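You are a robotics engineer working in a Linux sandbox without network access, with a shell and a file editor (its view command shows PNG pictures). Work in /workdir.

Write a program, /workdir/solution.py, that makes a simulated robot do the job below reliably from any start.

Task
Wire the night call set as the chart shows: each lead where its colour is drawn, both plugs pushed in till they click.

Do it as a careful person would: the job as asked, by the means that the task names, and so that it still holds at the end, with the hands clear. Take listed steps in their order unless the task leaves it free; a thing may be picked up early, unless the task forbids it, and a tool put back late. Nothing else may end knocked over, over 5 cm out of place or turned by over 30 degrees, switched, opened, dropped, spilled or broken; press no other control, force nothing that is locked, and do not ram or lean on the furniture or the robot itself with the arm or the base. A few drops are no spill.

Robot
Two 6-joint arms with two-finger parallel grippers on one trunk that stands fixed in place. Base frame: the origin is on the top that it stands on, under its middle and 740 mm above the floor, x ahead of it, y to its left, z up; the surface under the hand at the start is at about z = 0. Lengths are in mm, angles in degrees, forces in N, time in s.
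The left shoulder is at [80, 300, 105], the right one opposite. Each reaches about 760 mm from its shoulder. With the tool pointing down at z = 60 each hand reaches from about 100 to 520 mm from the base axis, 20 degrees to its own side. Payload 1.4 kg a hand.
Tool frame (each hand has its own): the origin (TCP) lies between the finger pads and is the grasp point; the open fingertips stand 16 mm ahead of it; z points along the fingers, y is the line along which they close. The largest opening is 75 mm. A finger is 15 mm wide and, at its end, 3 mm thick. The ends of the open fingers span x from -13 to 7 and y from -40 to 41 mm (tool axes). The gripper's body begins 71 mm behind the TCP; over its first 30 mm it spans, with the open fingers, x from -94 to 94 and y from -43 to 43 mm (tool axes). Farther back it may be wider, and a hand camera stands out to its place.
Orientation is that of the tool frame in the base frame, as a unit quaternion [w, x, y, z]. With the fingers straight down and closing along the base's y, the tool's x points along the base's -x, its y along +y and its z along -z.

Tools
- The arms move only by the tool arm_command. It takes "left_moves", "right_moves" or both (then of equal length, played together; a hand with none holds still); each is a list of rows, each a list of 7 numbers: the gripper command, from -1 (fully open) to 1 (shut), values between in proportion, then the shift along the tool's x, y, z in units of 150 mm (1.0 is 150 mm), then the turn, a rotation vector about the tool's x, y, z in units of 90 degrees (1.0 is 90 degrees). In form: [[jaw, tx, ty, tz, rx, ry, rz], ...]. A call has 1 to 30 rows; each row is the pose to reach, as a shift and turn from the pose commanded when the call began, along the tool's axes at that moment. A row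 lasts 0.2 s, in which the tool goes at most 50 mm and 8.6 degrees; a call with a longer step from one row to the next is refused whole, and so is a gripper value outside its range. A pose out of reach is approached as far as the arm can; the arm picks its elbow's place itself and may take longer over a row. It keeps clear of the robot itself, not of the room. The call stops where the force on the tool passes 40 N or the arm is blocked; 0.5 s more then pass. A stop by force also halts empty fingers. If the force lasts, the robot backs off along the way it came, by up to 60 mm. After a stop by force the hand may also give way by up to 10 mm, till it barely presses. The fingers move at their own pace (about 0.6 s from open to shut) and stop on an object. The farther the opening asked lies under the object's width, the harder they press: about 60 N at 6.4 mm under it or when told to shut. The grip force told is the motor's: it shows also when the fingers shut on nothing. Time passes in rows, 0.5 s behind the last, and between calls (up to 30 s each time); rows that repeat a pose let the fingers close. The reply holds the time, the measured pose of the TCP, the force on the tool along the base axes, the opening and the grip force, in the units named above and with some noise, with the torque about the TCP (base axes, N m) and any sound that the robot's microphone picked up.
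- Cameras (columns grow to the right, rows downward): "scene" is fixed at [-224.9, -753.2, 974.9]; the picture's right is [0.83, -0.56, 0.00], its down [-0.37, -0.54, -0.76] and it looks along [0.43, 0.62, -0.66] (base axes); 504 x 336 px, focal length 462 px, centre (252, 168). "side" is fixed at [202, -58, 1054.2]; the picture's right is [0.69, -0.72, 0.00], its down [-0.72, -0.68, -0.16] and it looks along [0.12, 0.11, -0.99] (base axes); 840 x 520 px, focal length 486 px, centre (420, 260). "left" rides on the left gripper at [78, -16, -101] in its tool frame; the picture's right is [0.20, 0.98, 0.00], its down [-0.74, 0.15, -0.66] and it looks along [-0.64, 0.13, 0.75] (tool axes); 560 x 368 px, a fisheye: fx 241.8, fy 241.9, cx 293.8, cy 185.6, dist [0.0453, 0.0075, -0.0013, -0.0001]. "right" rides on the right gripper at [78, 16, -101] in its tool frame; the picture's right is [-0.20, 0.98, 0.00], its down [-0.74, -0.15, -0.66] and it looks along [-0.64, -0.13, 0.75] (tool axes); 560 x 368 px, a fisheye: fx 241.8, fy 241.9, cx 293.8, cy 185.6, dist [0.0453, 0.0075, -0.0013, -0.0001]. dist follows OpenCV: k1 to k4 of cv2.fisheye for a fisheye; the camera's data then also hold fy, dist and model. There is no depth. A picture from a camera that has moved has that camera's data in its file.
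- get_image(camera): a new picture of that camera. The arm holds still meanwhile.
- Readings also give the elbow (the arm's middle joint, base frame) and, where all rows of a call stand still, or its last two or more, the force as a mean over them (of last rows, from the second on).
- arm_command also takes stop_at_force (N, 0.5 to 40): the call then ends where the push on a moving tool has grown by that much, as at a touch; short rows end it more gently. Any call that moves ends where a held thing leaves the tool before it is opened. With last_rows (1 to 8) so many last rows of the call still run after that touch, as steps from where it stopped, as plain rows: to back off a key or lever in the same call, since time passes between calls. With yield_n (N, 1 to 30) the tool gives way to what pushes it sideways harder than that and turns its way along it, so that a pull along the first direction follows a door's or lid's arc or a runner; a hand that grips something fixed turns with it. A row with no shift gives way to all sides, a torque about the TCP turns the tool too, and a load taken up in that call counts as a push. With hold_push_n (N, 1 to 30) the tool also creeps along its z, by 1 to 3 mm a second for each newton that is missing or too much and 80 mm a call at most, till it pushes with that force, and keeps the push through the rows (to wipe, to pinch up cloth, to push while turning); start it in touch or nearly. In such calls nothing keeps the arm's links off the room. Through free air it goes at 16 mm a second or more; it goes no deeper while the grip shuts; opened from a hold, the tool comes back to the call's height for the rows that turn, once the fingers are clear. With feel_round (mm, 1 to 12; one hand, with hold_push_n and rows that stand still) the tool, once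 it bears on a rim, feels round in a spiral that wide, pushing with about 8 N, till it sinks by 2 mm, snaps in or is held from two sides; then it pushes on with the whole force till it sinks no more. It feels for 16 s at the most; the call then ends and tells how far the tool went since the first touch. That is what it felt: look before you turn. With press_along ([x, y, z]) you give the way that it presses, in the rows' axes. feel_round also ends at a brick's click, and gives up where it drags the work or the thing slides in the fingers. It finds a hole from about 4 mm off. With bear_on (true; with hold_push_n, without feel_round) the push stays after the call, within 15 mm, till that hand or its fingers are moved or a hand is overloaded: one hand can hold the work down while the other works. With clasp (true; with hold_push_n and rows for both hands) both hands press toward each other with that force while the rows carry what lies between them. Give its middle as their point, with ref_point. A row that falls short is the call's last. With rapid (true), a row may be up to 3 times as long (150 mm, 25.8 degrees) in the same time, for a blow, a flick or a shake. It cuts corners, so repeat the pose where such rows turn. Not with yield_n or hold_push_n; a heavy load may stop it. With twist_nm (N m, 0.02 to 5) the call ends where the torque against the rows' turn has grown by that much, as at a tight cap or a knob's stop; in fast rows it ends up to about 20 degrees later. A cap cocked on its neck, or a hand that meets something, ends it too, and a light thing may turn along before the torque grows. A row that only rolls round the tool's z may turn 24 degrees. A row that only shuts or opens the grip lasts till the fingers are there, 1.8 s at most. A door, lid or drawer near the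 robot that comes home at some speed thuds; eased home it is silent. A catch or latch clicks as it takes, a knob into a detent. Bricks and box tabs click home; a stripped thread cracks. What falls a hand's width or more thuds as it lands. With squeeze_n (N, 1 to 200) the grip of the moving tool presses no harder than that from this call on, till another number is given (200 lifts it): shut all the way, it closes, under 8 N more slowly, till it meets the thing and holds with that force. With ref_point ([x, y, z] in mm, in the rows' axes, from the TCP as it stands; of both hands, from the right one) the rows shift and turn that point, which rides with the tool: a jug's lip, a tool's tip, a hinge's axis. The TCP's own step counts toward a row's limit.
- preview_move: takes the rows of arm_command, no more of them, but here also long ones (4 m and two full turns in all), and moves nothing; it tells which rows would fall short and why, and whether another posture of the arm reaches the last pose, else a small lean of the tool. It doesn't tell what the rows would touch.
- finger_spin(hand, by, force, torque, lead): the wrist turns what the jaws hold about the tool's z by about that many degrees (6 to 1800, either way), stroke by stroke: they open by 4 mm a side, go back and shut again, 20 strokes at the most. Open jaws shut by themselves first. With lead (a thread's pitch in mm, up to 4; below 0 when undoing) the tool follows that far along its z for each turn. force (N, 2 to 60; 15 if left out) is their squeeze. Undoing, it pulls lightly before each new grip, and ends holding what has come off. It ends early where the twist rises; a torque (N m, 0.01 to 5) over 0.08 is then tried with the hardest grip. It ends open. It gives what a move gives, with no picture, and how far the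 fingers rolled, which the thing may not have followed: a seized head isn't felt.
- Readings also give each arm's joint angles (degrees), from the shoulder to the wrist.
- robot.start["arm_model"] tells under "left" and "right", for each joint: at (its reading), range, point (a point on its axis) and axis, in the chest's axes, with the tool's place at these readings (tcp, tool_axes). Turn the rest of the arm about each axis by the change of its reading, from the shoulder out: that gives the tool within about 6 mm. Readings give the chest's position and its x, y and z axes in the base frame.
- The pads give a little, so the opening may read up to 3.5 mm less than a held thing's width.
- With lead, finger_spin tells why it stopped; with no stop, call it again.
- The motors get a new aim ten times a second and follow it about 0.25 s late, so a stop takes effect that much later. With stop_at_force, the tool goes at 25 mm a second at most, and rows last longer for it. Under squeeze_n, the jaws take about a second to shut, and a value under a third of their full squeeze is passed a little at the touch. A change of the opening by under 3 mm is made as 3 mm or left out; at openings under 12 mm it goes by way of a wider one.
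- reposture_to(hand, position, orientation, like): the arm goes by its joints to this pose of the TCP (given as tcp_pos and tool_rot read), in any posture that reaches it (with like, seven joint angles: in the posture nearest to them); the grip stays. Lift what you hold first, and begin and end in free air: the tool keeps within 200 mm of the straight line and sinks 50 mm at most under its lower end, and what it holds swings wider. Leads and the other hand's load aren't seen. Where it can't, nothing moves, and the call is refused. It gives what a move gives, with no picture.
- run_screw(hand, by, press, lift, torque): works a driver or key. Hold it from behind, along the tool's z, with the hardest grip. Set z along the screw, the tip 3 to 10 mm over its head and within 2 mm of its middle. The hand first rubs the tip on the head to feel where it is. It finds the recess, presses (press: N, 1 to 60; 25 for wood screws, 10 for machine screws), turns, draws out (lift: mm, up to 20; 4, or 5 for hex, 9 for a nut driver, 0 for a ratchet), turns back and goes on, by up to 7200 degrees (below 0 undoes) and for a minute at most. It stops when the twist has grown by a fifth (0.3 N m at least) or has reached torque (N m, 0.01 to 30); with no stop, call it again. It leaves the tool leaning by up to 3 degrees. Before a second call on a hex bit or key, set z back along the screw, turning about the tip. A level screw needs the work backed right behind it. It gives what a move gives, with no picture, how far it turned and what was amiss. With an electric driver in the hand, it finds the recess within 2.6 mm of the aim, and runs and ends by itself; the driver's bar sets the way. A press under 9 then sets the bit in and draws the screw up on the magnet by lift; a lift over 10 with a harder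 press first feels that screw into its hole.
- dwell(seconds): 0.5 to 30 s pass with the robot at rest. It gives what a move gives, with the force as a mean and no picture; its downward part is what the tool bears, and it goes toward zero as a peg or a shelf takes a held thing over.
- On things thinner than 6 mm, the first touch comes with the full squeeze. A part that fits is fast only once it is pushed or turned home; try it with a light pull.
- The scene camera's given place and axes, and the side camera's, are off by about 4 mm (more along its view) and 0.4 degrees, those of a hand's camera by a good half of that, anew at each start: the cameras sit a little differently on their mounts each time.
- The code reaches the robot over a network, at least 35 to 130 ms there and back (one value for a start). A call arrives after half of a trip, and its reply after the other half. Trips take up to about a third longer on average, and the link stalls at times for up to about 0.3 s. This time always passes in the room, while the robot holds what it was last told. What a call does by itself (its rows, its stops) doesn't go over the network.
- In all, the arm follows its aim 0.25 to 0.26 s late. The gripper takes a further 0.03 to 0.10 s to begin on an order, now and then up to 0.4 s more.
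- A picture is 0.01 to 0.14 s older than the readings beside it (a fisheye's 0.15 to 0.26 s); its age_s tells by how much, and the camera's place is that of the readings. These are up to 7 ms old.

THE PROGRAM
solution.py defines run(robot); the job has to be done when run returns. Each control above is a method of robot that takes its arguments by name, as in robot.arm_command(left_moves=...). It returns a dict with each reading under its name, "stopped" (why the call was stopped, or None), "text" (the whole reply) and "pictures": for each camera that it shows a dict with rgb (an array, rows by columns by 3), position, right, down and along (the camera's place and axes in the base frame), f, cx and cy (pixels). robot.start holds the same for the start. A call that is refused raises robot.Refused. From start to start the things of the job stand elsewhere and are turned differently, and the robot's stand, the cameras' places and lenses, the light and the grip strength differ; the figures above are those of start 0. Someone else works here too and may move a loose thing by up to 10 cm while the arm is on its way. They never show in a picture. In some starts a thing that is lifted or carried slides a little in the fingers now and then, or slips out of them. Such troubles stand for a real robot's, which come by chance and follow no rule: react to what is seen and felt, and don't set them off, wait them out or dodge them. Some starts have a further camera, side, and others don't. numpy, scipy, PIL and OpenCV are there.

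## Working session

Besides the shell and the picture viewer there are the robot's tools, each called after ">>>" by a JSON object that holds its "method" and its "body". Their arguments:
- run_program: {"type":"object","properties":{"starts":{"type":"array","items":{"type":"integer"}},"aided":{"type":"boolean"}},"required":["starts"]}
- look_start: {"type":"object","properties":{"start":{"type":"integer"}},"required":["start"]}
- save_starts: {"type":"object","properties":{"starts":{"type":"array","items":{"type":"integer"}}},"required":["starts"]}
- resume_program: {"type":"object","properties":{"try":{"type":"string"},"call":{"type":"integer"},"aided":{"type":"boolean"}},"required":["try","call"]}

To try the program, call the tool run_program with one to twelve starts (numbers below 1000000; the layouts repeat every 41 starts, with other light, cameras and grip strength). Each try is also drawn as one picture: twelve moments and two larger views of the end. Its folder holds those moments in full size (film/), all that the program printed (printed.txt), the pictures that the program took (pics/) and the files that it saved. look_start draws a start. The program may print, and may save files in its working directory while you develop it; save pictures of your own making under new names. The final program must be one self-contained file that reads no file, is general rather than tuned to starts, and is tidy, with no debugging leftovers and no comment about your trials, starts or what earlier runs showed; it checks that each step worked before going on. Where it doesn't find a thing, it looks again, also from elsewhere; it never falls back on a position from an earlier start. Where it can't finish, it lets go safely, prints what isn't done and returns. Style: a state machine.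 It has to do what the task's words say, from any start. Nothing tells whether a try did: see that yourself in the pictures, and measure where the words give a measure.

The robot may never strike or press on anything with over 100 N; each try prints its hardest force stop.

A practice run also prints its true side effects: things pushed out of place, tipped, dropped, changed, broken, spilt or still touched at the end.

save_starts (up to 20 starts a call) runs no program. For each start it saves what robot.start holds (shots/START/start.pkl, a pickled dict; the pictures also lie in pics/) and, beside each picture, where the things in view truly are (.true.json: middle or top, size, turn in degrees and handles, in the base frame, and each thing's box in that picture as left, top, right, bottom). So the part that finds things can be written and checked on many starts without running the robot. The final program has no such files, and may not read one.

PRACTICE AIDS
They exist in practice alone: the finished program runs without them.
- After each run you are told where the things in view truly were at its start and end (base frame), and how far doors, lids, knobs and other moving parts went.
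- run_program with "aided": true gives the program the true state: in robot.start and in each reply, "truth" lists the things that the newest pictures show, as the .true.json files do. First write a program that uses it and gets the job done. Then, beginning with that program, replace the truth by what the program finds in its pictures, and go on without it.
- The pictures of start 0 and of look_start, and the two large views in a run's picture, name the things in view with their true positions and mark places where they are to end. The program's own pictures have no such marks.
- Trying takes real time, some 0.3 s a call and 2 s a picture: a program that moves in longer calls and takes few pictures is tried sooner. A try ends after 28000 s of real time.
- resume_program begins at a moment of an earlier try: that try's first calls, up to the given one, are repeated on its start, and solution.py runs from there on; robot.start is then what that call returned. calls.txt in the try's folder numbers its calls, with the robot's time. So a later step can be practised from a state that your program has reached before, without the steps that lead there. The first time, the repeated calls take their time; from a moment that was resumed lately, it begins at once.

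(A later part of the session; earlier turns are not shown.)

```bash
cd /workdir; sed -n 1,520p solution.py
```

```text
"""Wire the night call set: five leads, ten plugs, as the chart shows."""
import base64
import contextlib
import copy
import functools
import itertools
import zlib

import cv2
import numpy as np
from scipy.optimize import least_squares
from scipy.spatial.transform import Rotation

# Lengths are in mm, angles in degrees.  Poses are 4 x 4 matrices.  Unless a name says otherwise they are given in
# the set's frame: its origin is on the table under the middle of the row of sockets, x points into the sockets,
# y along the row to the left and z up.

HANDS = ("left", "right")
SOCKET_Y = np.array([315, 210, 118.5, 74.5, 30.5, -13.5, -105, -189, -231, -315])
SOCKET_Z = 42.2

# What is printed on the fronts of the units (names, labels and socket rings): 1 mm a cell, ink from 0 to 7.
PRINT_SHAPE = (49, 721)
PRINT_CORNER = (360, 79.3)
PRINT = """
eNrtXYu2I6kKjYD6/3982Rusx3kkZmL19NxVzplKJWUUYYsImH487nKXu9zlLne5y13ucpe/t5T/SK/FC67x/0OyFDzAS9SJy6ha+EzG4zc6it629yVf
ytbFViM7L4dv/GmGlY2o42dfby6kLfsoh/7KSWzb+7KXwxcnCznNSxHlVQ4SiPbVzB+VfMw/FX4Bd6p892o8Q6LZlUrZsOVF8wMZ8kcdM0CRn6ugI/25
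I7Fag8Jaq7ejfq8m/rn5Ey9SrOERuzNDTfPK+njg1dRqa62+HoR4P/g6+qkmymuyCLfepj/HA//UqRB2HnSBHr/mF64ozgZwwV/RBVlVNoaBR0pG+QDA
gyBZ1cAEfBE8eRADVxSyAMThWkz5mZXDQ8irgG0gjHykyCjTklJ7TVxUNAhAalN2GJ/XbfpYM6P4+FjxyPHhX6tdAylVZ7AgGIj4WMRS0BhXAVNrC7gJ
JcIXiAcfSnRre6XvzOo+/ubQbBWy8W8Wp42QtabQvcW7E6+C4WCAeG/dx+Aj9z/xsduEhpbmZLAjzC1vULVyHqA9nxjF+KBE0wa+YijawD0r/nXvqV4E
meCRMyuFo6QrJVMgQP/T1khQc1VkrYH1mIXgU4H85SLqXIoBIKXiCJBtGAOfnC+CRxaSkrxqfBFYmyJuAJoXTp5vgFbi3JttB0D35hOqdY16E0wQ557j
SqMBpaCJ1QJJa+KJ85cvwBkU9wA0NAguP85+JwaQImCtQUG6dADoaIWjygsq8oKpqFASHIFNCRK0gGNay+BR8AvtlWwGLz5YB3RMYj6EFhIKTK8CdEgC
goR++g7o4J1VXpLzJGvoNFcYchWgN+Jcx+hPgAYzA9AGPksSH+yF2pkkjuDSSkAblunvgB531C+YyZjUjYsBxNakTAGa7HIN7VgNYBXCt3CeDMaXUMEO
HOVdVPLvJap/Wc6cKHGK0JKTqfw65gSVtqEXKqMWMq4xPKwAYu8BGq357PH5BytM9286L0AwFjNnombTEsslWQod5dpRq10FaBvGheA2mLWxTMMqS7yo
jrnogGYdvGJQFwG6DuJ8JasboAcrsMy7NvoR0EkcTbkpQFNGtSSIngIa1kUCOiTm9X11rTMySnYBbKFzYX9XGDMnQNsB0DTeYQ14r+0poDst5A3QBSSB
RK72bgQA0GBZOZgcPoFpY78HaNhHFq0KAT0YhRXc0uSgtWHsh5plB3S1GVP9nyrBgQ7YHOULoEmKRC0FM3Lh1yQPGloxAct1s41rFzXCDxp6rGA/aWgA
GqpwTkPDmnIGcJbUsgHazoD23VzLZZ+ARvM0HxocBDMaWqivEtCw9cG/1Js7oC1t6LTYUWmo8ScaGlvBtFeUywbnnd9p4Acm5Ngd1FBO3hXn6HsmB20G
SZNDqQcst7xgZSo4Rw0mK/ezBrte+BRf18sATbOMcufyBraVuIbaDv75qAvYXm1oaAizpFi0XWZDC4grIM4ZE2SlPUjuB6BhYZ4A/QjiDNstt/zf2BQG
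uPDKvsrW2YOmqwAQuw2tMEFJl01yQOhqoDkgtDR1qOqjNQHgwROCzSNZcKxUfgV0oja2rt44Nj2P2JnBBrBoBKY24c89EFUB6rxnckBDS+h94W55bAqx
HS3jAZsGc2hiCJ8q5XTQFNc4EtJVQAVl9KvQfLVcSAlooYeBe3K+8lkJg/NKL0dYwdy3wCugLf0JfJveI9v8NCDocSJuelNIpSPUjFjhgQCYIsF77hYp
lhOgHR6FGrrSbHztUxL6UXIW5uQZMN1taFqnml6OY7fPNHRqvRi8pBYOHY+dgYVjMZ1FJc1J1XCnaLBwRpCFs6PQH2jY2Jql20UOD7A3D49ZOjzDdnqk
41Mv8/mma/ToGd8938MjOvbwm9d095Jf6pAuEQ6Irun6fxxdzSd//ePopg4DYJo41qZzOb3S9PduL9EL71IcAl9lETJIhNbBDKDJTxjOKil+CS/pfgl/
LvxhxJ8kAeH+2J3UP/nstxs5eOhPMZZjvS+M+XeiRnf5/wo9lr8rKHmXu9zlLne5y13ucpe73GXs9B+5pXxkxl2Zcpu/vYOXfRsO54K8nb/3c8PcIh8S
B5E+pAsafmdsKt/8JI9lDpGvrMvMx89FhDSryJp7knA1BrenzgWXPx6ayGh0pbC0MhUH8ZlHJO80ltXBA2GynjLi9UA0DB2j6KctW++tdbRT867wptkr
h8/zaRJZecF0/qWviw6tU0qjeqctfe29lsfmDV7iskZogs1Hq4i7VAyztY8RzfyQ/jzGQDxEPlcKzukBf+3jcUU60Snk/vgcDc2sIUurAdDakRHXerXF
nmBpDNUgotvpBG8OCu9c9XOpdDi1eysPZDbSk8sb5BJ+YaCZRshAJGImYnC4I6SAHIVymn+VEQEbmS/SmN7VNdIbDvMQTCsRP5SOjDQML1a9FXrBESdM
eyxsrSDfRys+/LhtJBlV6gL7LTjrQ5CSQTgCGqzF+48XCGcSe5+MBk3jrPAqAWjpFkSvXpSjSXWMEdCPGv3WFU0z5A9h16Gz2HqpZxVWIj2RqZcVQWQf
uyJbi+HvTFkcJVLRdkDjrxuTJ+WLbsp+iC/kiNhaQGcbAFJNQCOSuEJEyMlAUmjk8f1ahWra8s5CHy0QHJiEtRSpJMsArd0SbmdAr7agU8IQRt1V2CJA
I+0Ki4xr6Mo0qwD013lZmIcVsVG8MDPcAFX5BuiSoEUGIrInCeiG0C9urBzjV2VPnyhIdWAazDpAp4j8Ra4BdM30+KeCYypxmBwyaPi0UEM3v8pKQGu+
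uLwI6HopoDe+LAc0LOYwnTHjU5mcAd0icwMh98ajKEgyQXafQVvXo81d0rQvtFV7ANrtDKaO0eSQQ91jWnyMbwf0Kp0jVwEaxzgymeW54PQA6BUIDJOD
qTRtNaAPGvoyQEvK/gzosgLQPNPDvaCGzyZ6q/2bybElOBeYWUhNk5HkL9VOdWNHj0MJmhracNyhhoYu32SO8G3FphQAHB8tALQcNHTbAC0LAY0U5fY7
oCWXGu3LAc28VW+7L7ShY9I3ZEMLN1iXAJp5dc5Ab55djH6XADrVsZWDDS1jf3AyOcKtY8wjB5gbd1rw8VU553UZ9yp2sqEVu7/K1M4TonNG0SrHObc2
loglMzYEE+oshhWaRx+LdCQzL/tvWacYLdVFLBXB1KWAhptqpZcD2aQ9skSNe85LAA1/lnEmYnNFv8o6k4MZ49wyVxwf5Y3ZN49g2r0SnhVc9vwuSRfd
QXnFwWFL9a0SuciRa3k6ryFjbHF6gtu3zrMaDpTtjPA/X0UbMnAhIt6Ft26phoZ0fgN0MCJOYI6jJktNDsBgIaDDycnjXo6yPCpyRYI9zhK0PAwZfs0t
V/VTs6ntntLwbG+e28/c/nLMHuUZurJHhMqXsVWeos+jRDythDPFzCquH44yGJaH2HJYsuRgPBK9NQ5e/+ow58n3PJa9uSvNVmiiTDd/2NIM8/3HGA6/
oPG4oJx+oGNhP2XPFN5/BqT82YTEi39KpHz/cZA1/ZV3CVk7rD/Cvbvc5f+iIGT/J/IfimynIpaXd5rGj/TMhimFZyomz9GJLgh/PmHd8jZtLix8heCu
AwNNXGzS5WI4Mw+ht3rBIStJG3pmDH9D3X/CusVNjzZfi2O+5tu9XwE633d0L4CaXopna+zFL8tPmmrtUdrrXdjIjJrZOiZvvEy1O4jQ9dN1enjvuQQi
1Uhe1uz8b53g9t6XqzdJ+VJqci2eR0/NFuOZcsm2ZW68M4iWmlNwgjdSk4b+mob3nVxjeG3VZNnF0V7gNLE3UfNtPA/P1GKcHUq9zpBmnmWLX8VZrMMi
ZRRH/V+PoUSdQPULHyjXlB7T5FUAIEAXNKwMFqBYmx7eG+I4Fn0puDGhdHnvi9WotOmRfQo6wJnLZmtrjQ6wHDlKbPoFzyN/ubaZiSWBZwKpT7RbafjU
1cabDNYFJbpGHKHAYv49E0dqvFQBa+bTsffWV4Nh2BuxpFwFaIHAWxqCbekPfkVYKA2DV5PFNjrITXuhGQml9lLqEdjZaOjdFotoNF0XQYqThKqlvrC9
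ckkb83qJNRVadGtzqYquPfEciL7M5tAddETdSkDXba7w5tkYKJ4d/M/rxlI/MPqy3Y2GxTaHtV1EqwAdZ1Ha0GNP1L6049K6Zu3Ze183SX4GdL8U0JsX
YK1tQ0D3NwDdJgFdN0C3VyA90bAa0H1nXV0kfj3BdB7QbSGgh25bq92sTwv481VmsVR+0tCvxmBvaOhKKU5q6H6dht4BvVBD95OOnAJ0WwfonnCoCzJv
fthB/wkbepf46pWg7CBFFy/t4qRjqu4bNvSmopkXvXB8et4iLLKhD1Zsf25DJxPaOnt3s+CXOm4OE7CNzcGFXg5rf4WXIxXOkKTMeDnSuTzR7lJL85uO
5CAXeTmO3trnczUd1rWt80i4XbC5j5b7cO0YlLDr/NAynKm1rY48DN/yjA84Awp1Jk6w+aHDKzLR7sV+6LpufZZjsOZpm1vEiMHCVX7o3tt8wPZd9d//
RKRwd9Cvjw1v0pmK6LWwCtpc9I8/99FnIpB9mob3J+xy1uHMbxqbr6LPuk3rlZHCYXyu/ycbpK5PFPiVhZnrUK4bg/wX6r47vCtyOXQLC7wQB2u2p7/f
8w8QvfV+WSrX9dl2Ev/e4RX9jIzBmanyVt03eLPVLf8JEYU4pk6JbYIry8Fwzc/bl+vyeL/0c13i9fjHSv/dunLt8FZnJE+Te0k+tPzRHyG8y13ucpe7
XFb+B5nQbrk=
"""


class Trouble(Exception):
    """A step didn't go as it should."""


# ---------------------------------------------------------------------------------------------------- geometry

def pose(rotation, position):
    result = np.eye(4)
    result[:3, :3], result[:3, 3] = rotation, position
    return result


def inverse(frame):
    return pose(frame[:3, :3].T, -frame[:3, :3].T @ frame[:3, 3])


def apply(frame, points):
    return np.asarray(points, float) @ frame[:3, :3].T + frame[:3, 3]


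def from_twist(twist):
    """The pose that is a shift (first three numbers) and a turn (last three)."""
    return pose(cv2.Rodrigues(np.radians(np.asarray(twist[3:6], float)))[0], twist[:3])


def to_twist(frame):
    return np.r_[frame[:3, 3], Rotation.from_matrix(frame[:3, :3]).as_rotvec(degrees=True)]


def nearest_rotation(matrix):
    u, _, v = np.linalg.svd(matrix)
    return u @ v


def shifted(frame, shift):
    return pose(frame[:3, :3], frame[:3, 3] + shift)


def between(first, last, share):
    turn = to_twist(inverse(first) @ last)[3:]
    return shifted(first @ from_twist(np.r_[0, 0, 0, turn * share]), (last - first)[:3, 3] * share)


def distance_of(first, last):
    return np.linalg.norm((last - first)[:3, 3])


def unit(vector):
    return vector / np.linalg.norm(vector, axis=-1, keepdims=True)


def grid(xs, ys, zs):
    return np.stack(np.meshgrid(xs, ys, zs, indexing="ij"), axis=-1).reshape(-1, 3).astype(float)


def heading(yaw):
    return np.stack([np.cos(np.radians(yaw)), np.sin(np.radians(yaw)), 0.0 * yaw], axis=-1)


def wrapped(angle):
    return (angle + 180) % 360 - 180


def hand_pose(position, yaw, tilt):
    """Fingers down, leaning forward by tilt, with the hand's camera looking along yaw."""
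    turn = Rotation.from_euler("ZY", [yaw, -tilt], degrees=True).as_matrix()
    return pose(turn @ np.diag([-1.0, 1.0, -1.0]), position)


# ---------------------------------------------------------------------------------------------------- the arms

class Chain:
    """The kinematics of one arm in the base frame, by the angles that its six motors read."""
    JOINTS = [0, 1, 3, 4, 5, 6]

    def __init__(self, start, hand):
        model = start["arm_model"][hand]
        chest = pose(np.array(start["chest axes"]).T, start["chest position"])
        self.home = np.array(model["at"])[self.JOINTS]
        self.limits = np.array(model["range"])[self.JOINTS]
        self.points = apply(chest, np.array(model["point"])[self.JOINTS])
        self.axes = unit(np.array(model["axis"])[self.JOINTS] @ chest[:3, :3].T)
        self.tool = chest @ pose(nearest_rotation(np.array(model["tool_axes"]).T), model["tcp"])

    def forward(self, angles):
        """The tool's pose, and the joints' axes and a point on each."""
        frame, axes, points = np.eye(4), np.empty((6, 3)), np.empty((6, 3))
        for i, turn in enumerate(np.radians(angles - self.home)):
            axes[i], points[i] = frame[:3, :3] @ self.axes[i], apply(frame, self.points[i])
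            rotation = cv2.Rodrigues(self.axes[i] * turn)[0]
            frame = frame @ pose(rotation, self.points[i] - rotation @ self.points[i])
        return frame @ self.tool, axes, points

    def tool_at(self, angles):
        return self.forward(angles)[0]

    def jacobian(self, angles, point=(0, 0, 0)):
        """How a point of the tool shifts and the tool turns for each degree of each joint."""
        frame, axes, points = self.forward(angles)
        return np.vstack([np.radians(np.cross(axes, apply(frame, point) - points)).T, axes.T])

    def solve(self, goal, seed):
        """The angles that give the pose, or None."""
        angles = np.array(seed, float)
        for _ in range(25):
            frame, axes, points = self.forward(angles)
            miss = np.r_[goal[:3, 3] - frame[:3, 3], np.degrees(cv2.Rodrigues(goal[:3, :3] @ frame[:3, :3].T)[0][:, 0])]
            if np.abs(miss).max() < 0.01:
                return angles
            jacobian = np.vstack([np.radians(np.cross(axes, frame[:3, 3] - points)).T, axes.T])
            step = np.linalg.solve(jacobian.T @ jacobian + 1e-4 * np.eye(6), jacobian.T @ miss)
            angles += step * min(1.0, 25 / np.abs(step).max())
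        return None

    def margin(self, angles):
        """How far the nearest joint is from its limit."""
        return min((angles - self.limits[:, 0]).min(), (self.limits[:, 1] - angles).min())


# ---------------------------------------------------------------------------------------------------- pictures

# One finger (tool axes, y outward from its pad) and the gripper's body, as the corners of convex shapes.
FINGER = np.array([[6, 0, 16], [6, 3, 16], [-6, 0, 16], [-6, 3, 16], [7, 0, -66], [7, 26, -40], [7, 24, -66],
                   [-45, 0, -28], [-45, 12, -30], [-70, 0, -45], [-70, 24, -66]], float)
FINGERTIP = np.array([[6, 0, 16], [6, 2.4, 16], [-6.3, 0, 16], [-6.3, 2.4, 16], [6.4, 0, -10], [6.4, 7, -10],
                      [-25, 0, -10], [-25, 7.8, -10]])
BODY = np.array([[x, y, z] for x in (-94, 10) for y in (-46, 46) for z in (-130, -62)], float)


def camera_pose(picture):
    axes = np.stack([picture["right"], picture["down"], picture["along"]], axis=1)
    return pose(nearest_rotation(axes), picture["position"])


class View:
    """A picture of a hand's fisheye camera.  Calibration.locate gives it its pose."""

    def __init__(self, picture, hand, angles, opening):
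        self.hand, self.angles, self.opening = hand, angles, opening
        self.photo = np.asarray(picture["rgb"])
        self.gray = self.rgb.mean(axis=2)
        self.focal = np.array([picture["f"], picture["fy"]])
        self.centre = np.array([picture["cx"], picture["cy"]])
        self.distortion = np.r_[np.asarray(picture["dist"])[::-1], 1.0]
        self.camera = self.mount = self.free = None
        self.marks = 0

    @property
    def rgb(self):
        return self.photo.astype(np.float32)

    def pixels(self, points, camera=None):
        local = apply(inverse(self.camera if camera is None else camera), points)
        radius = np.hypot(local[..., 0], local[..., 1]) + 1e-9
        angle = np.arctan2(radius, local[..., 2])
        bent = angle * np.polyval(self.distortion, np.minimum(angle, 1.6) ** 2)
        return self.centre + self.focal * local[..., :2] * (bent / radius)[..., None]

    def tool(self):
        return self.camera @ inverse(self.mount)

    def rays(self, pixels):
        """Unit directions through pixels."""
        flat = (np.asarray(pixels, float) - self.centre) / self.focal
        bent = np.linalg.norm(flat, axis=-1) + 1e-9
        angle = bent
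        for _ in range(6):
            angle = bent / np.polyval(self.distortion, angle ** 2)
        local = np.concatenate([flat * (np.sin(angle) / bent)[..., None], np.cos(angle)[..., None]], axis=-1)
        return local @ self.camera[:3, :3].T

    def on_level(self, pixels, height):
        rays = self.rays(pixels)
        return self.camera[:3, 3] + rays * ((height - self.camera[2, 3]) / np.minimum(rays[..., 2:], -1e-3))

    @staticmethod
    def sample(image, pixels):
        return cv2.remap(image, np.asarray(pixels, np.float32), None, cv2.INTER_LINEAR)

    def shape_mask(self, corners, camera=None):
        """The pixels that a convex shape covers."""
        share = np.linspace(0, 1, 5)[:, None, None, None]
        points = (corners[:, None] * share + corners[None] * (1 - share)).reshape(-1, 3)
        mask = np.zeros(self.gray.shape, np.uint8)
        outline = cv2.convexHull(np.round(self.pixels(points, camera) * 8).astype(np.int32))
        return cv2.fillConvexPoly(mask, outline, 1, shift=3)

    def finger(self, shape, side):
        return (shape + [0, self.opening / 2, 0]) * [1, side, 1]

    def fingertips(self, mount):
        """Points of the two open fingers (tool axes) and the pixels that show them, where these stand out clearly."""
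        points, pixels = [], []
        for side in (1, -1):
            point = self.finger(np.array([6.0, 1.5, 12]), side)
            expected = self.pixels(point, mount)
            column, row = np.round(expected).astype(int)
            outline = (self.pixels(self.finger(FINGERTIP, side), mount) - [column - 12, row - 12]) * 8 + 3.5
            shape = np.full((200, 200), 255, np.uint8)
            cv2.fillConvexPoly(shape, cv2.convexHull(np.round(outline).astype(np.int32)), 0)
            shape = cv2.resize(shape, (25, 25), interpolation=cv2.INTER_AREA)
            shape = cv2.GaussianBlur(shape.astype(np.float32), (0, 0), 0.8)
            seen = self.gray[row - 24:row + 25, column - 24:column + 25]
            score = cv2.matchTemplate(seen, shape, cv2.TM_CCOEFF_NORMED)
            j, i = np.add(np.unravel_index(score[1:-1, 1:-1].argmax(), (23, 23)), 1)
            if score[j, i] > 0.94:
                points.append(point)
                pixels.append(expected + [i - 12 + parabola_peak(*score[j, i - 1:i + 2]),
                                          j - 12 + parabola_peak(*score[j - 1:j + 2, i])])
        return np.array(points), np.array(pixels)

    def set_mount(self, mount):
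        """Given the camera's pose on the tool, mark the pixels that show neither the gripper nor the lens's rim."""
        self.mount = mount
        rows, columns = np.indices(self.gray.shape)
        lit = np.hypot(columns - self.centre[0], rows - self.centre[1]) < 282
        hidden = self.shape_mask(BODY, mount)
        for side in (1, -1):
            hidden |= self.shape_mask(self.finger(FINGER, side), mount)
        self.free = (lit & (cv2.dilate(hidden, np.ones((7, 7), np.uint8)) == 0)).astype(np.float32)


def parabola_peak(before, at, after):
    return 0.5 * (before - after) / min(before - 2 * at + after, -1e-9)


class Fronts:
    """Finds the print on the units' fronts in a picture."""
    SCALE = 2
    BANDS = ((2, 15), (16, 29), (28, 48))

    def __init__(self):
        cells = np.frombuffer(zlib.decompress(base64.b64decode(PRINT)), np.uint8).reshape(PRINT_SHAPE)
        self.coarse = cv2.GaussianBlur(1 - cells.astype(np.float32) / 7, (0, 0), 1.0)
        rows, columns = np.indices((PRINT_SHAPE[0] * self.SCALE, PRINT_SHAPE[1] * self.SCALE), np.float32) / self.SCALE
        fine = cv2.remap(1 - cells.astype(np.float32) / 7, columns, rows, cv2.INTER_CUBIC, None, cv2.BORDER_REPLICATE)
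        self.fine = cv2.GaussianBlur(fine, (0, 0), 0.5 * self.SCALE)
        self.patches = []
        for top, bottom in self.BANDS:
            inked = np.flatnonzero(cells[top + 2:bottom - 1].max(axis=0) > 1)
            for run in np.split(inked, np.flatnonzero(np.diff(inked) > 5) + 1):
                cuts = np.linspace(run[0] - 2, run[-1] + 2, 2 + (run[-1] - run[0]) // 23).round().astype(int)
                self.patches += [(top, bottom, left, right) for left, right in zip(cuts, cuts[1:])]

    @staticmethod
    def point(row, column):
        row, column = np.broadcast_arrays(row, column)
        return np.stack([0.0 * row, PRINT_CORNER[0] - column, PRINT_CORNER[1] - row], axis=-1)

    def match(self, view, camera, reach):
        """Points of the fronts and the pixels that show them, each within reach (mm) of where camera puts it."""
        points, pixels, scale = [], [], self.SCALE
        for top, bottom, left, right in self.patches:
            middle = self.point((top + bottom) / 2, (left + right) / 2)
            probe = view.pixels(middle + [[0, 0, 0], [0, 1, 0], [0, 0, 1]], camera)
            if np.linalg.svd(probe[1:] - probe[0])[1][1] < 0.42 or middle[0] < camera[0, 3]:
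                continue
            rows = np.arange((top - reach) * scale, (bottom + reach) * scale + 1) / scale
            columns = np.arange((left - reach) * scale, (right + reach) * scale + 1) / scale
            area = view.pixels(self.point(rows[:, None], columns[None]), camera)
            free = view.sample(view.free, area)
            if free.mean() < 0.4:
                continue
            patch = self.fine[top * scale:bottom * scale + 1, left * scale:right * scale + 1]
            seen = cv2.GaussianBlur(view.sample(view.gray, area), (0, 0), 0.4 * scale)
            score = cv2.matchTemplate(seen, patch, cv2.TM_CCOEFF_NORMED)
            j, i = np.unravel_index(score.argmax(), score.shape)
            inside = 0 < j < score.shape[0] - 1 and 0 < i < score.shape[1] - 1
            if not inside or score[j, i] < 0.7 or free[j:j + patch.shape[0], i:i + patch.shape[1]].min() < 0.5:
                continue
            down = (j + parabola_peak(*score[j - 1:j + 2, i])) / scale - reach
            across = (i + parabola_peak(*score[j, i - 1:i + 2])) / scale - reach
            points.append(middle)
            pixels.append(view.pixels(middle - [0, across, down], camera))
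        return np.array(points).reshape(-1, 3), np.array(pixels).reshape(-1, 2)

    def guesses(self, view, camera):
        """Matches like those of match, for when the set's place isn't known yet: the likeliest places of its units."""
        found = []
        for distance in range(-70, 71, 14):
            ys, zs = camera[1, 3] + np.arange(300, -300, -1.0), np.arange(130, -20, -1.0)
            plane = np.stack(np.broadcast_arrays(float(distance), ys[None], zs[:, None]), axis=-1)
            area = view.pixels(plane, camera)
            seen = cv2.GaussianBlur(view.sample(view.gray, area), (0, 0), 1.0)
            for middle in (315, 210, 96, 8, -105, -210, -315):
                left = PRINT_CORNER[0] - middle - 38
                score = cv2.matchTemplate(seen, self.coarse[:, left:left + 77], cv2.TM_CCOEFF_NORMED)
                j, i = np.unravel_index(score.argmax(), score.shape)
                rows, columns = np.array([8, 8, 38, 38]), np.array([8, 68, 8, 68])
                found.append((score[j, i], self.point(rows, left + columns), area[j + rows, i + columns]))
        return [guess[1:] for guess in sorted(found, key=lambda guess: -guess[0])[:12]]


class Calibration:
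    """A Kalman filter for the place of the set and for what the arms' readings are off by.

    Its state: the set's pose in the base frame, and for each arm its joints' offsets, their play, and the shift of
    the camera on its mount.  Every picture that shows the units' fronts corrects it.
    """
    PLAY = np.array([0.5, 0.4, 0.4, 0.6, 0.4, 0.4])
    PIXEL_NOISE = 0.25

    def __init__(self, start, chains):
        self.chains, self.fronts = chains, Fronts()
        self.state = np.r_[480.0, np.zeros(41)]
        arm = np.r_[1.5, 1.5, 1.5, 2.5, 2.5, 2.5, self.PLAY, 2.0, 2.0, 2.0, 0.25, 0.25, 0.25]
        self.spread = np.diag(np.r_[80, 200, 0.5, 0.1, 0.1, 10, arm, arm] ** 2)
        self.nominal = {hand: inverse(chains[hand].tool) @ camera_pose(start["pictures"][hand]) for hand in HANDS}
        self.last_angles = {hand: chains[hand].home for hand in HANDS}

    @staticmethod
    def part(hand, name):
        first = 6 + 18 * HANDS.index(hand) + {"offset": 0, "play": 6, "mount": 12}[name]
        return slice(first, first + 6)

    def set_pose(self):
        """The set's frame in the base frame."""
        return from_twist(self.state[:6])

    def error(self, hand):
        return self.state[self.part(hand, "offset")] + self.state[self.part(hand, "play")]

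    def mount(self, hand):
        return self.nominal[hand] @ from_twist(self.state[self.part(hand, "mount")])

    def tool(self, hand, angles):
        """Where the tool truly is at these readings."""
        return inverse(self.set_pose()) @ self.chains[hand].tool_at(angles + self.error(hand))

    def angles_for(self, hand, goal, seed):
        """The readings at which the tool truly is at goal, or None."""
        angles = self.chains[hand].solve(self.set_pose() @ goal, seed + self.error(hand))
        return None if angles is None else angles - self.error(hand)

    def camera(self, view):
        return self.tool(view.hand, view.angles) @ self.mount(view.hand)

    def correct(self, predict, measured, noise, columns):
        """An iterated, robust Kalman step.  Returns the state's new spread and each measurement's miss."""
        before, jacobian = self.state.copy(), np.zeros((measured.size, self.state.size))
        for step in range(7):
            predicted = predict()
            if step in (0, 1, 3):
                for column in columns:
                    self.state[column] += 1e-3
                    jacobian[:, column] = (predict() - predicted).ravel() / 1e-3
                    self.state[column] -= 1e-3
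            miss = np.linalg.norm(measured - predicted, axis=1)
            scale = max(1.5 * noise, 1.5 * np.median(miss))
            variance = np.repeat(noise ** 2 * (1 + (miss / scale) ** 2) ** 2, measured.shape[1])
            gain = np.linalg.solve(jacobian @ self.spread @ jacobian.T + np.diag(variance), jacobian @ self.spread).T
            self.state = before + gain @ ((measured - predicted).ravel() + jacobian @ (self.state - before))
        spread = self.spread - gain @ jacobian @ self.spread
        return (spread + spread.T) / 2, np.linalg.norm(measured - predict(), axis=1)

    def fit(self, view, points, pixels, noise):
        first = self.part(view.hand, "offset").start
        return self.correct(lambda: view.pixels(points, self.camera(view)), pixels, noise,
                            [*range(6), *range(first, first + 18)])

    def learn_mount(self, view):
        """Correct the camera's place on the hand by where it sees the open fingers."""
        points, pixels = view.fingertips(self.mount(view.hand))
        if len(points):
            part = self.part(view.hand, "mount")
            self.spread, _ = self.correct(lambda: view.pixels(points, self.mount(view.hand)), pixels, 0.4,
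                                          range(part.start, part.stop))

    def loosen(self, hand, angles):
        """The joints' play and give change as the arm moves."""
        keep = np.ones(self.state.size)
        part = self.part(hand, "play")
        keep[part] = 0.93 * np.exp(-np.abs(angles - self.last_angles[hand]).mean() / 25)
        self.state *= keep
        self.spread *= np.outer(keep, keep)
        self.spread[part, part] += np.diag((1 - keep[part] ** 2) * self.PLAY ** 2)
        self.last_angles[hand] = angles

    def track(self, view, reaches):
        """Correct the state by matches sought within each reach in turn.  Returns how many fit, and the spread."""
        before = self.state.copy()
        for reach in reaches:
            points, pixels = self.fronts.match(view, self.camera(view), reach)
            if len(points) < 4:
                return 0, None
            self.state = before.copy()
            spread, miss = self.fit(view, points, pixels, self.PIXEL_NOISE)
        return int((miss < 0.8).sum()), spread

    def locate(self, view, search=False):
        """Give the view its pose, and learn from it.  With search, the set is sought in the whole picture."""
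        if view.opening > 74:
            self.learn_mount(view)
        view.set_mount(self.mount(view.hand))
        self.loosen(view.hand, view.angles)
        before = self.state.copy()
        best = (0, before, self.spread)
        if search:
            attempts = [(guess, (7, 4, 2), 10) for guess in self.fronts.guesses(view, self.camera(view))]
        else:
            attempts = [(None, (5, 2), 5), (None, (12, 5, 2), 6)]
        for guess, reaches, fewest in attempts:
            self.state = before.copy()
            if guess is not None:
                self.fit(view, *guess, 1.5)
            count, spread = self.track(view, reaches)
            if count > best[0] and count >= fewest:
                best = (count, self.state.copy(), spread)
            if best[0] >= 10 and not search:
                break
        view.marks, self.state, self.spread = best
        view.camera, view.mount = self.camera(view), self.mount(view.hand)


# ---------------------------------------------------------------------------------------------------- the plugs

class Kind:
    """A lead's colour (as shares of the table's red, green and blue) and the shape of its plugs.

    A plug's frame has its origin in the middle of the grip and its x along the pin.
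    """
    half = 15

    def __init__(self, tint, radius, pin):
        self.tint, self.radius, self.pin, self.tip = np.array(tint), radius, pin, self.half + pin
        self.grip = self.rings((-self.half, radius - 0.3), (self.half, radius - 0.3))
        self.boot = self.rings((-self.half - 9, 2.8), (-self.half, 3.6))

    @staticmethod
    def rings(*sections):
        angles = np.linspace(0, 2 * np.pi, 24, endpoint=False)
        return np.concatenate([np.c_[np.full(24, x), r * np.cos(angles), r * np.sin(angles)] for x, r in sections])


KINDS = {"black": Kind((0.24, 0.25, 0.30), 6.0, 9),
         "blue": Kind((0.29, 0.57, 1.42), 7.5, 30),
         "green": Kind((0.32, 0.82, 0.56), 6.2, 14),
         "red": Kind((1.09, 0.41, 0.46), 7.5, 30),
         "yellow": Kind((1.24, 1.26, 0.36), 6.2, 14)}
DIRECTIONS = np.stack([np.cos(np.arange(64) * np.pi / 32), np.sin(np.arange(64) * np.pi / 32)])


def others(colour):
    return [other for other in KINDS if other != colour]


def plug_pose(position, yaw, pitch=0.0):
    return pose(Rotation.from_euler("ZY", [yaw, -pitch], degrees=True).as_matrix(), position)
```

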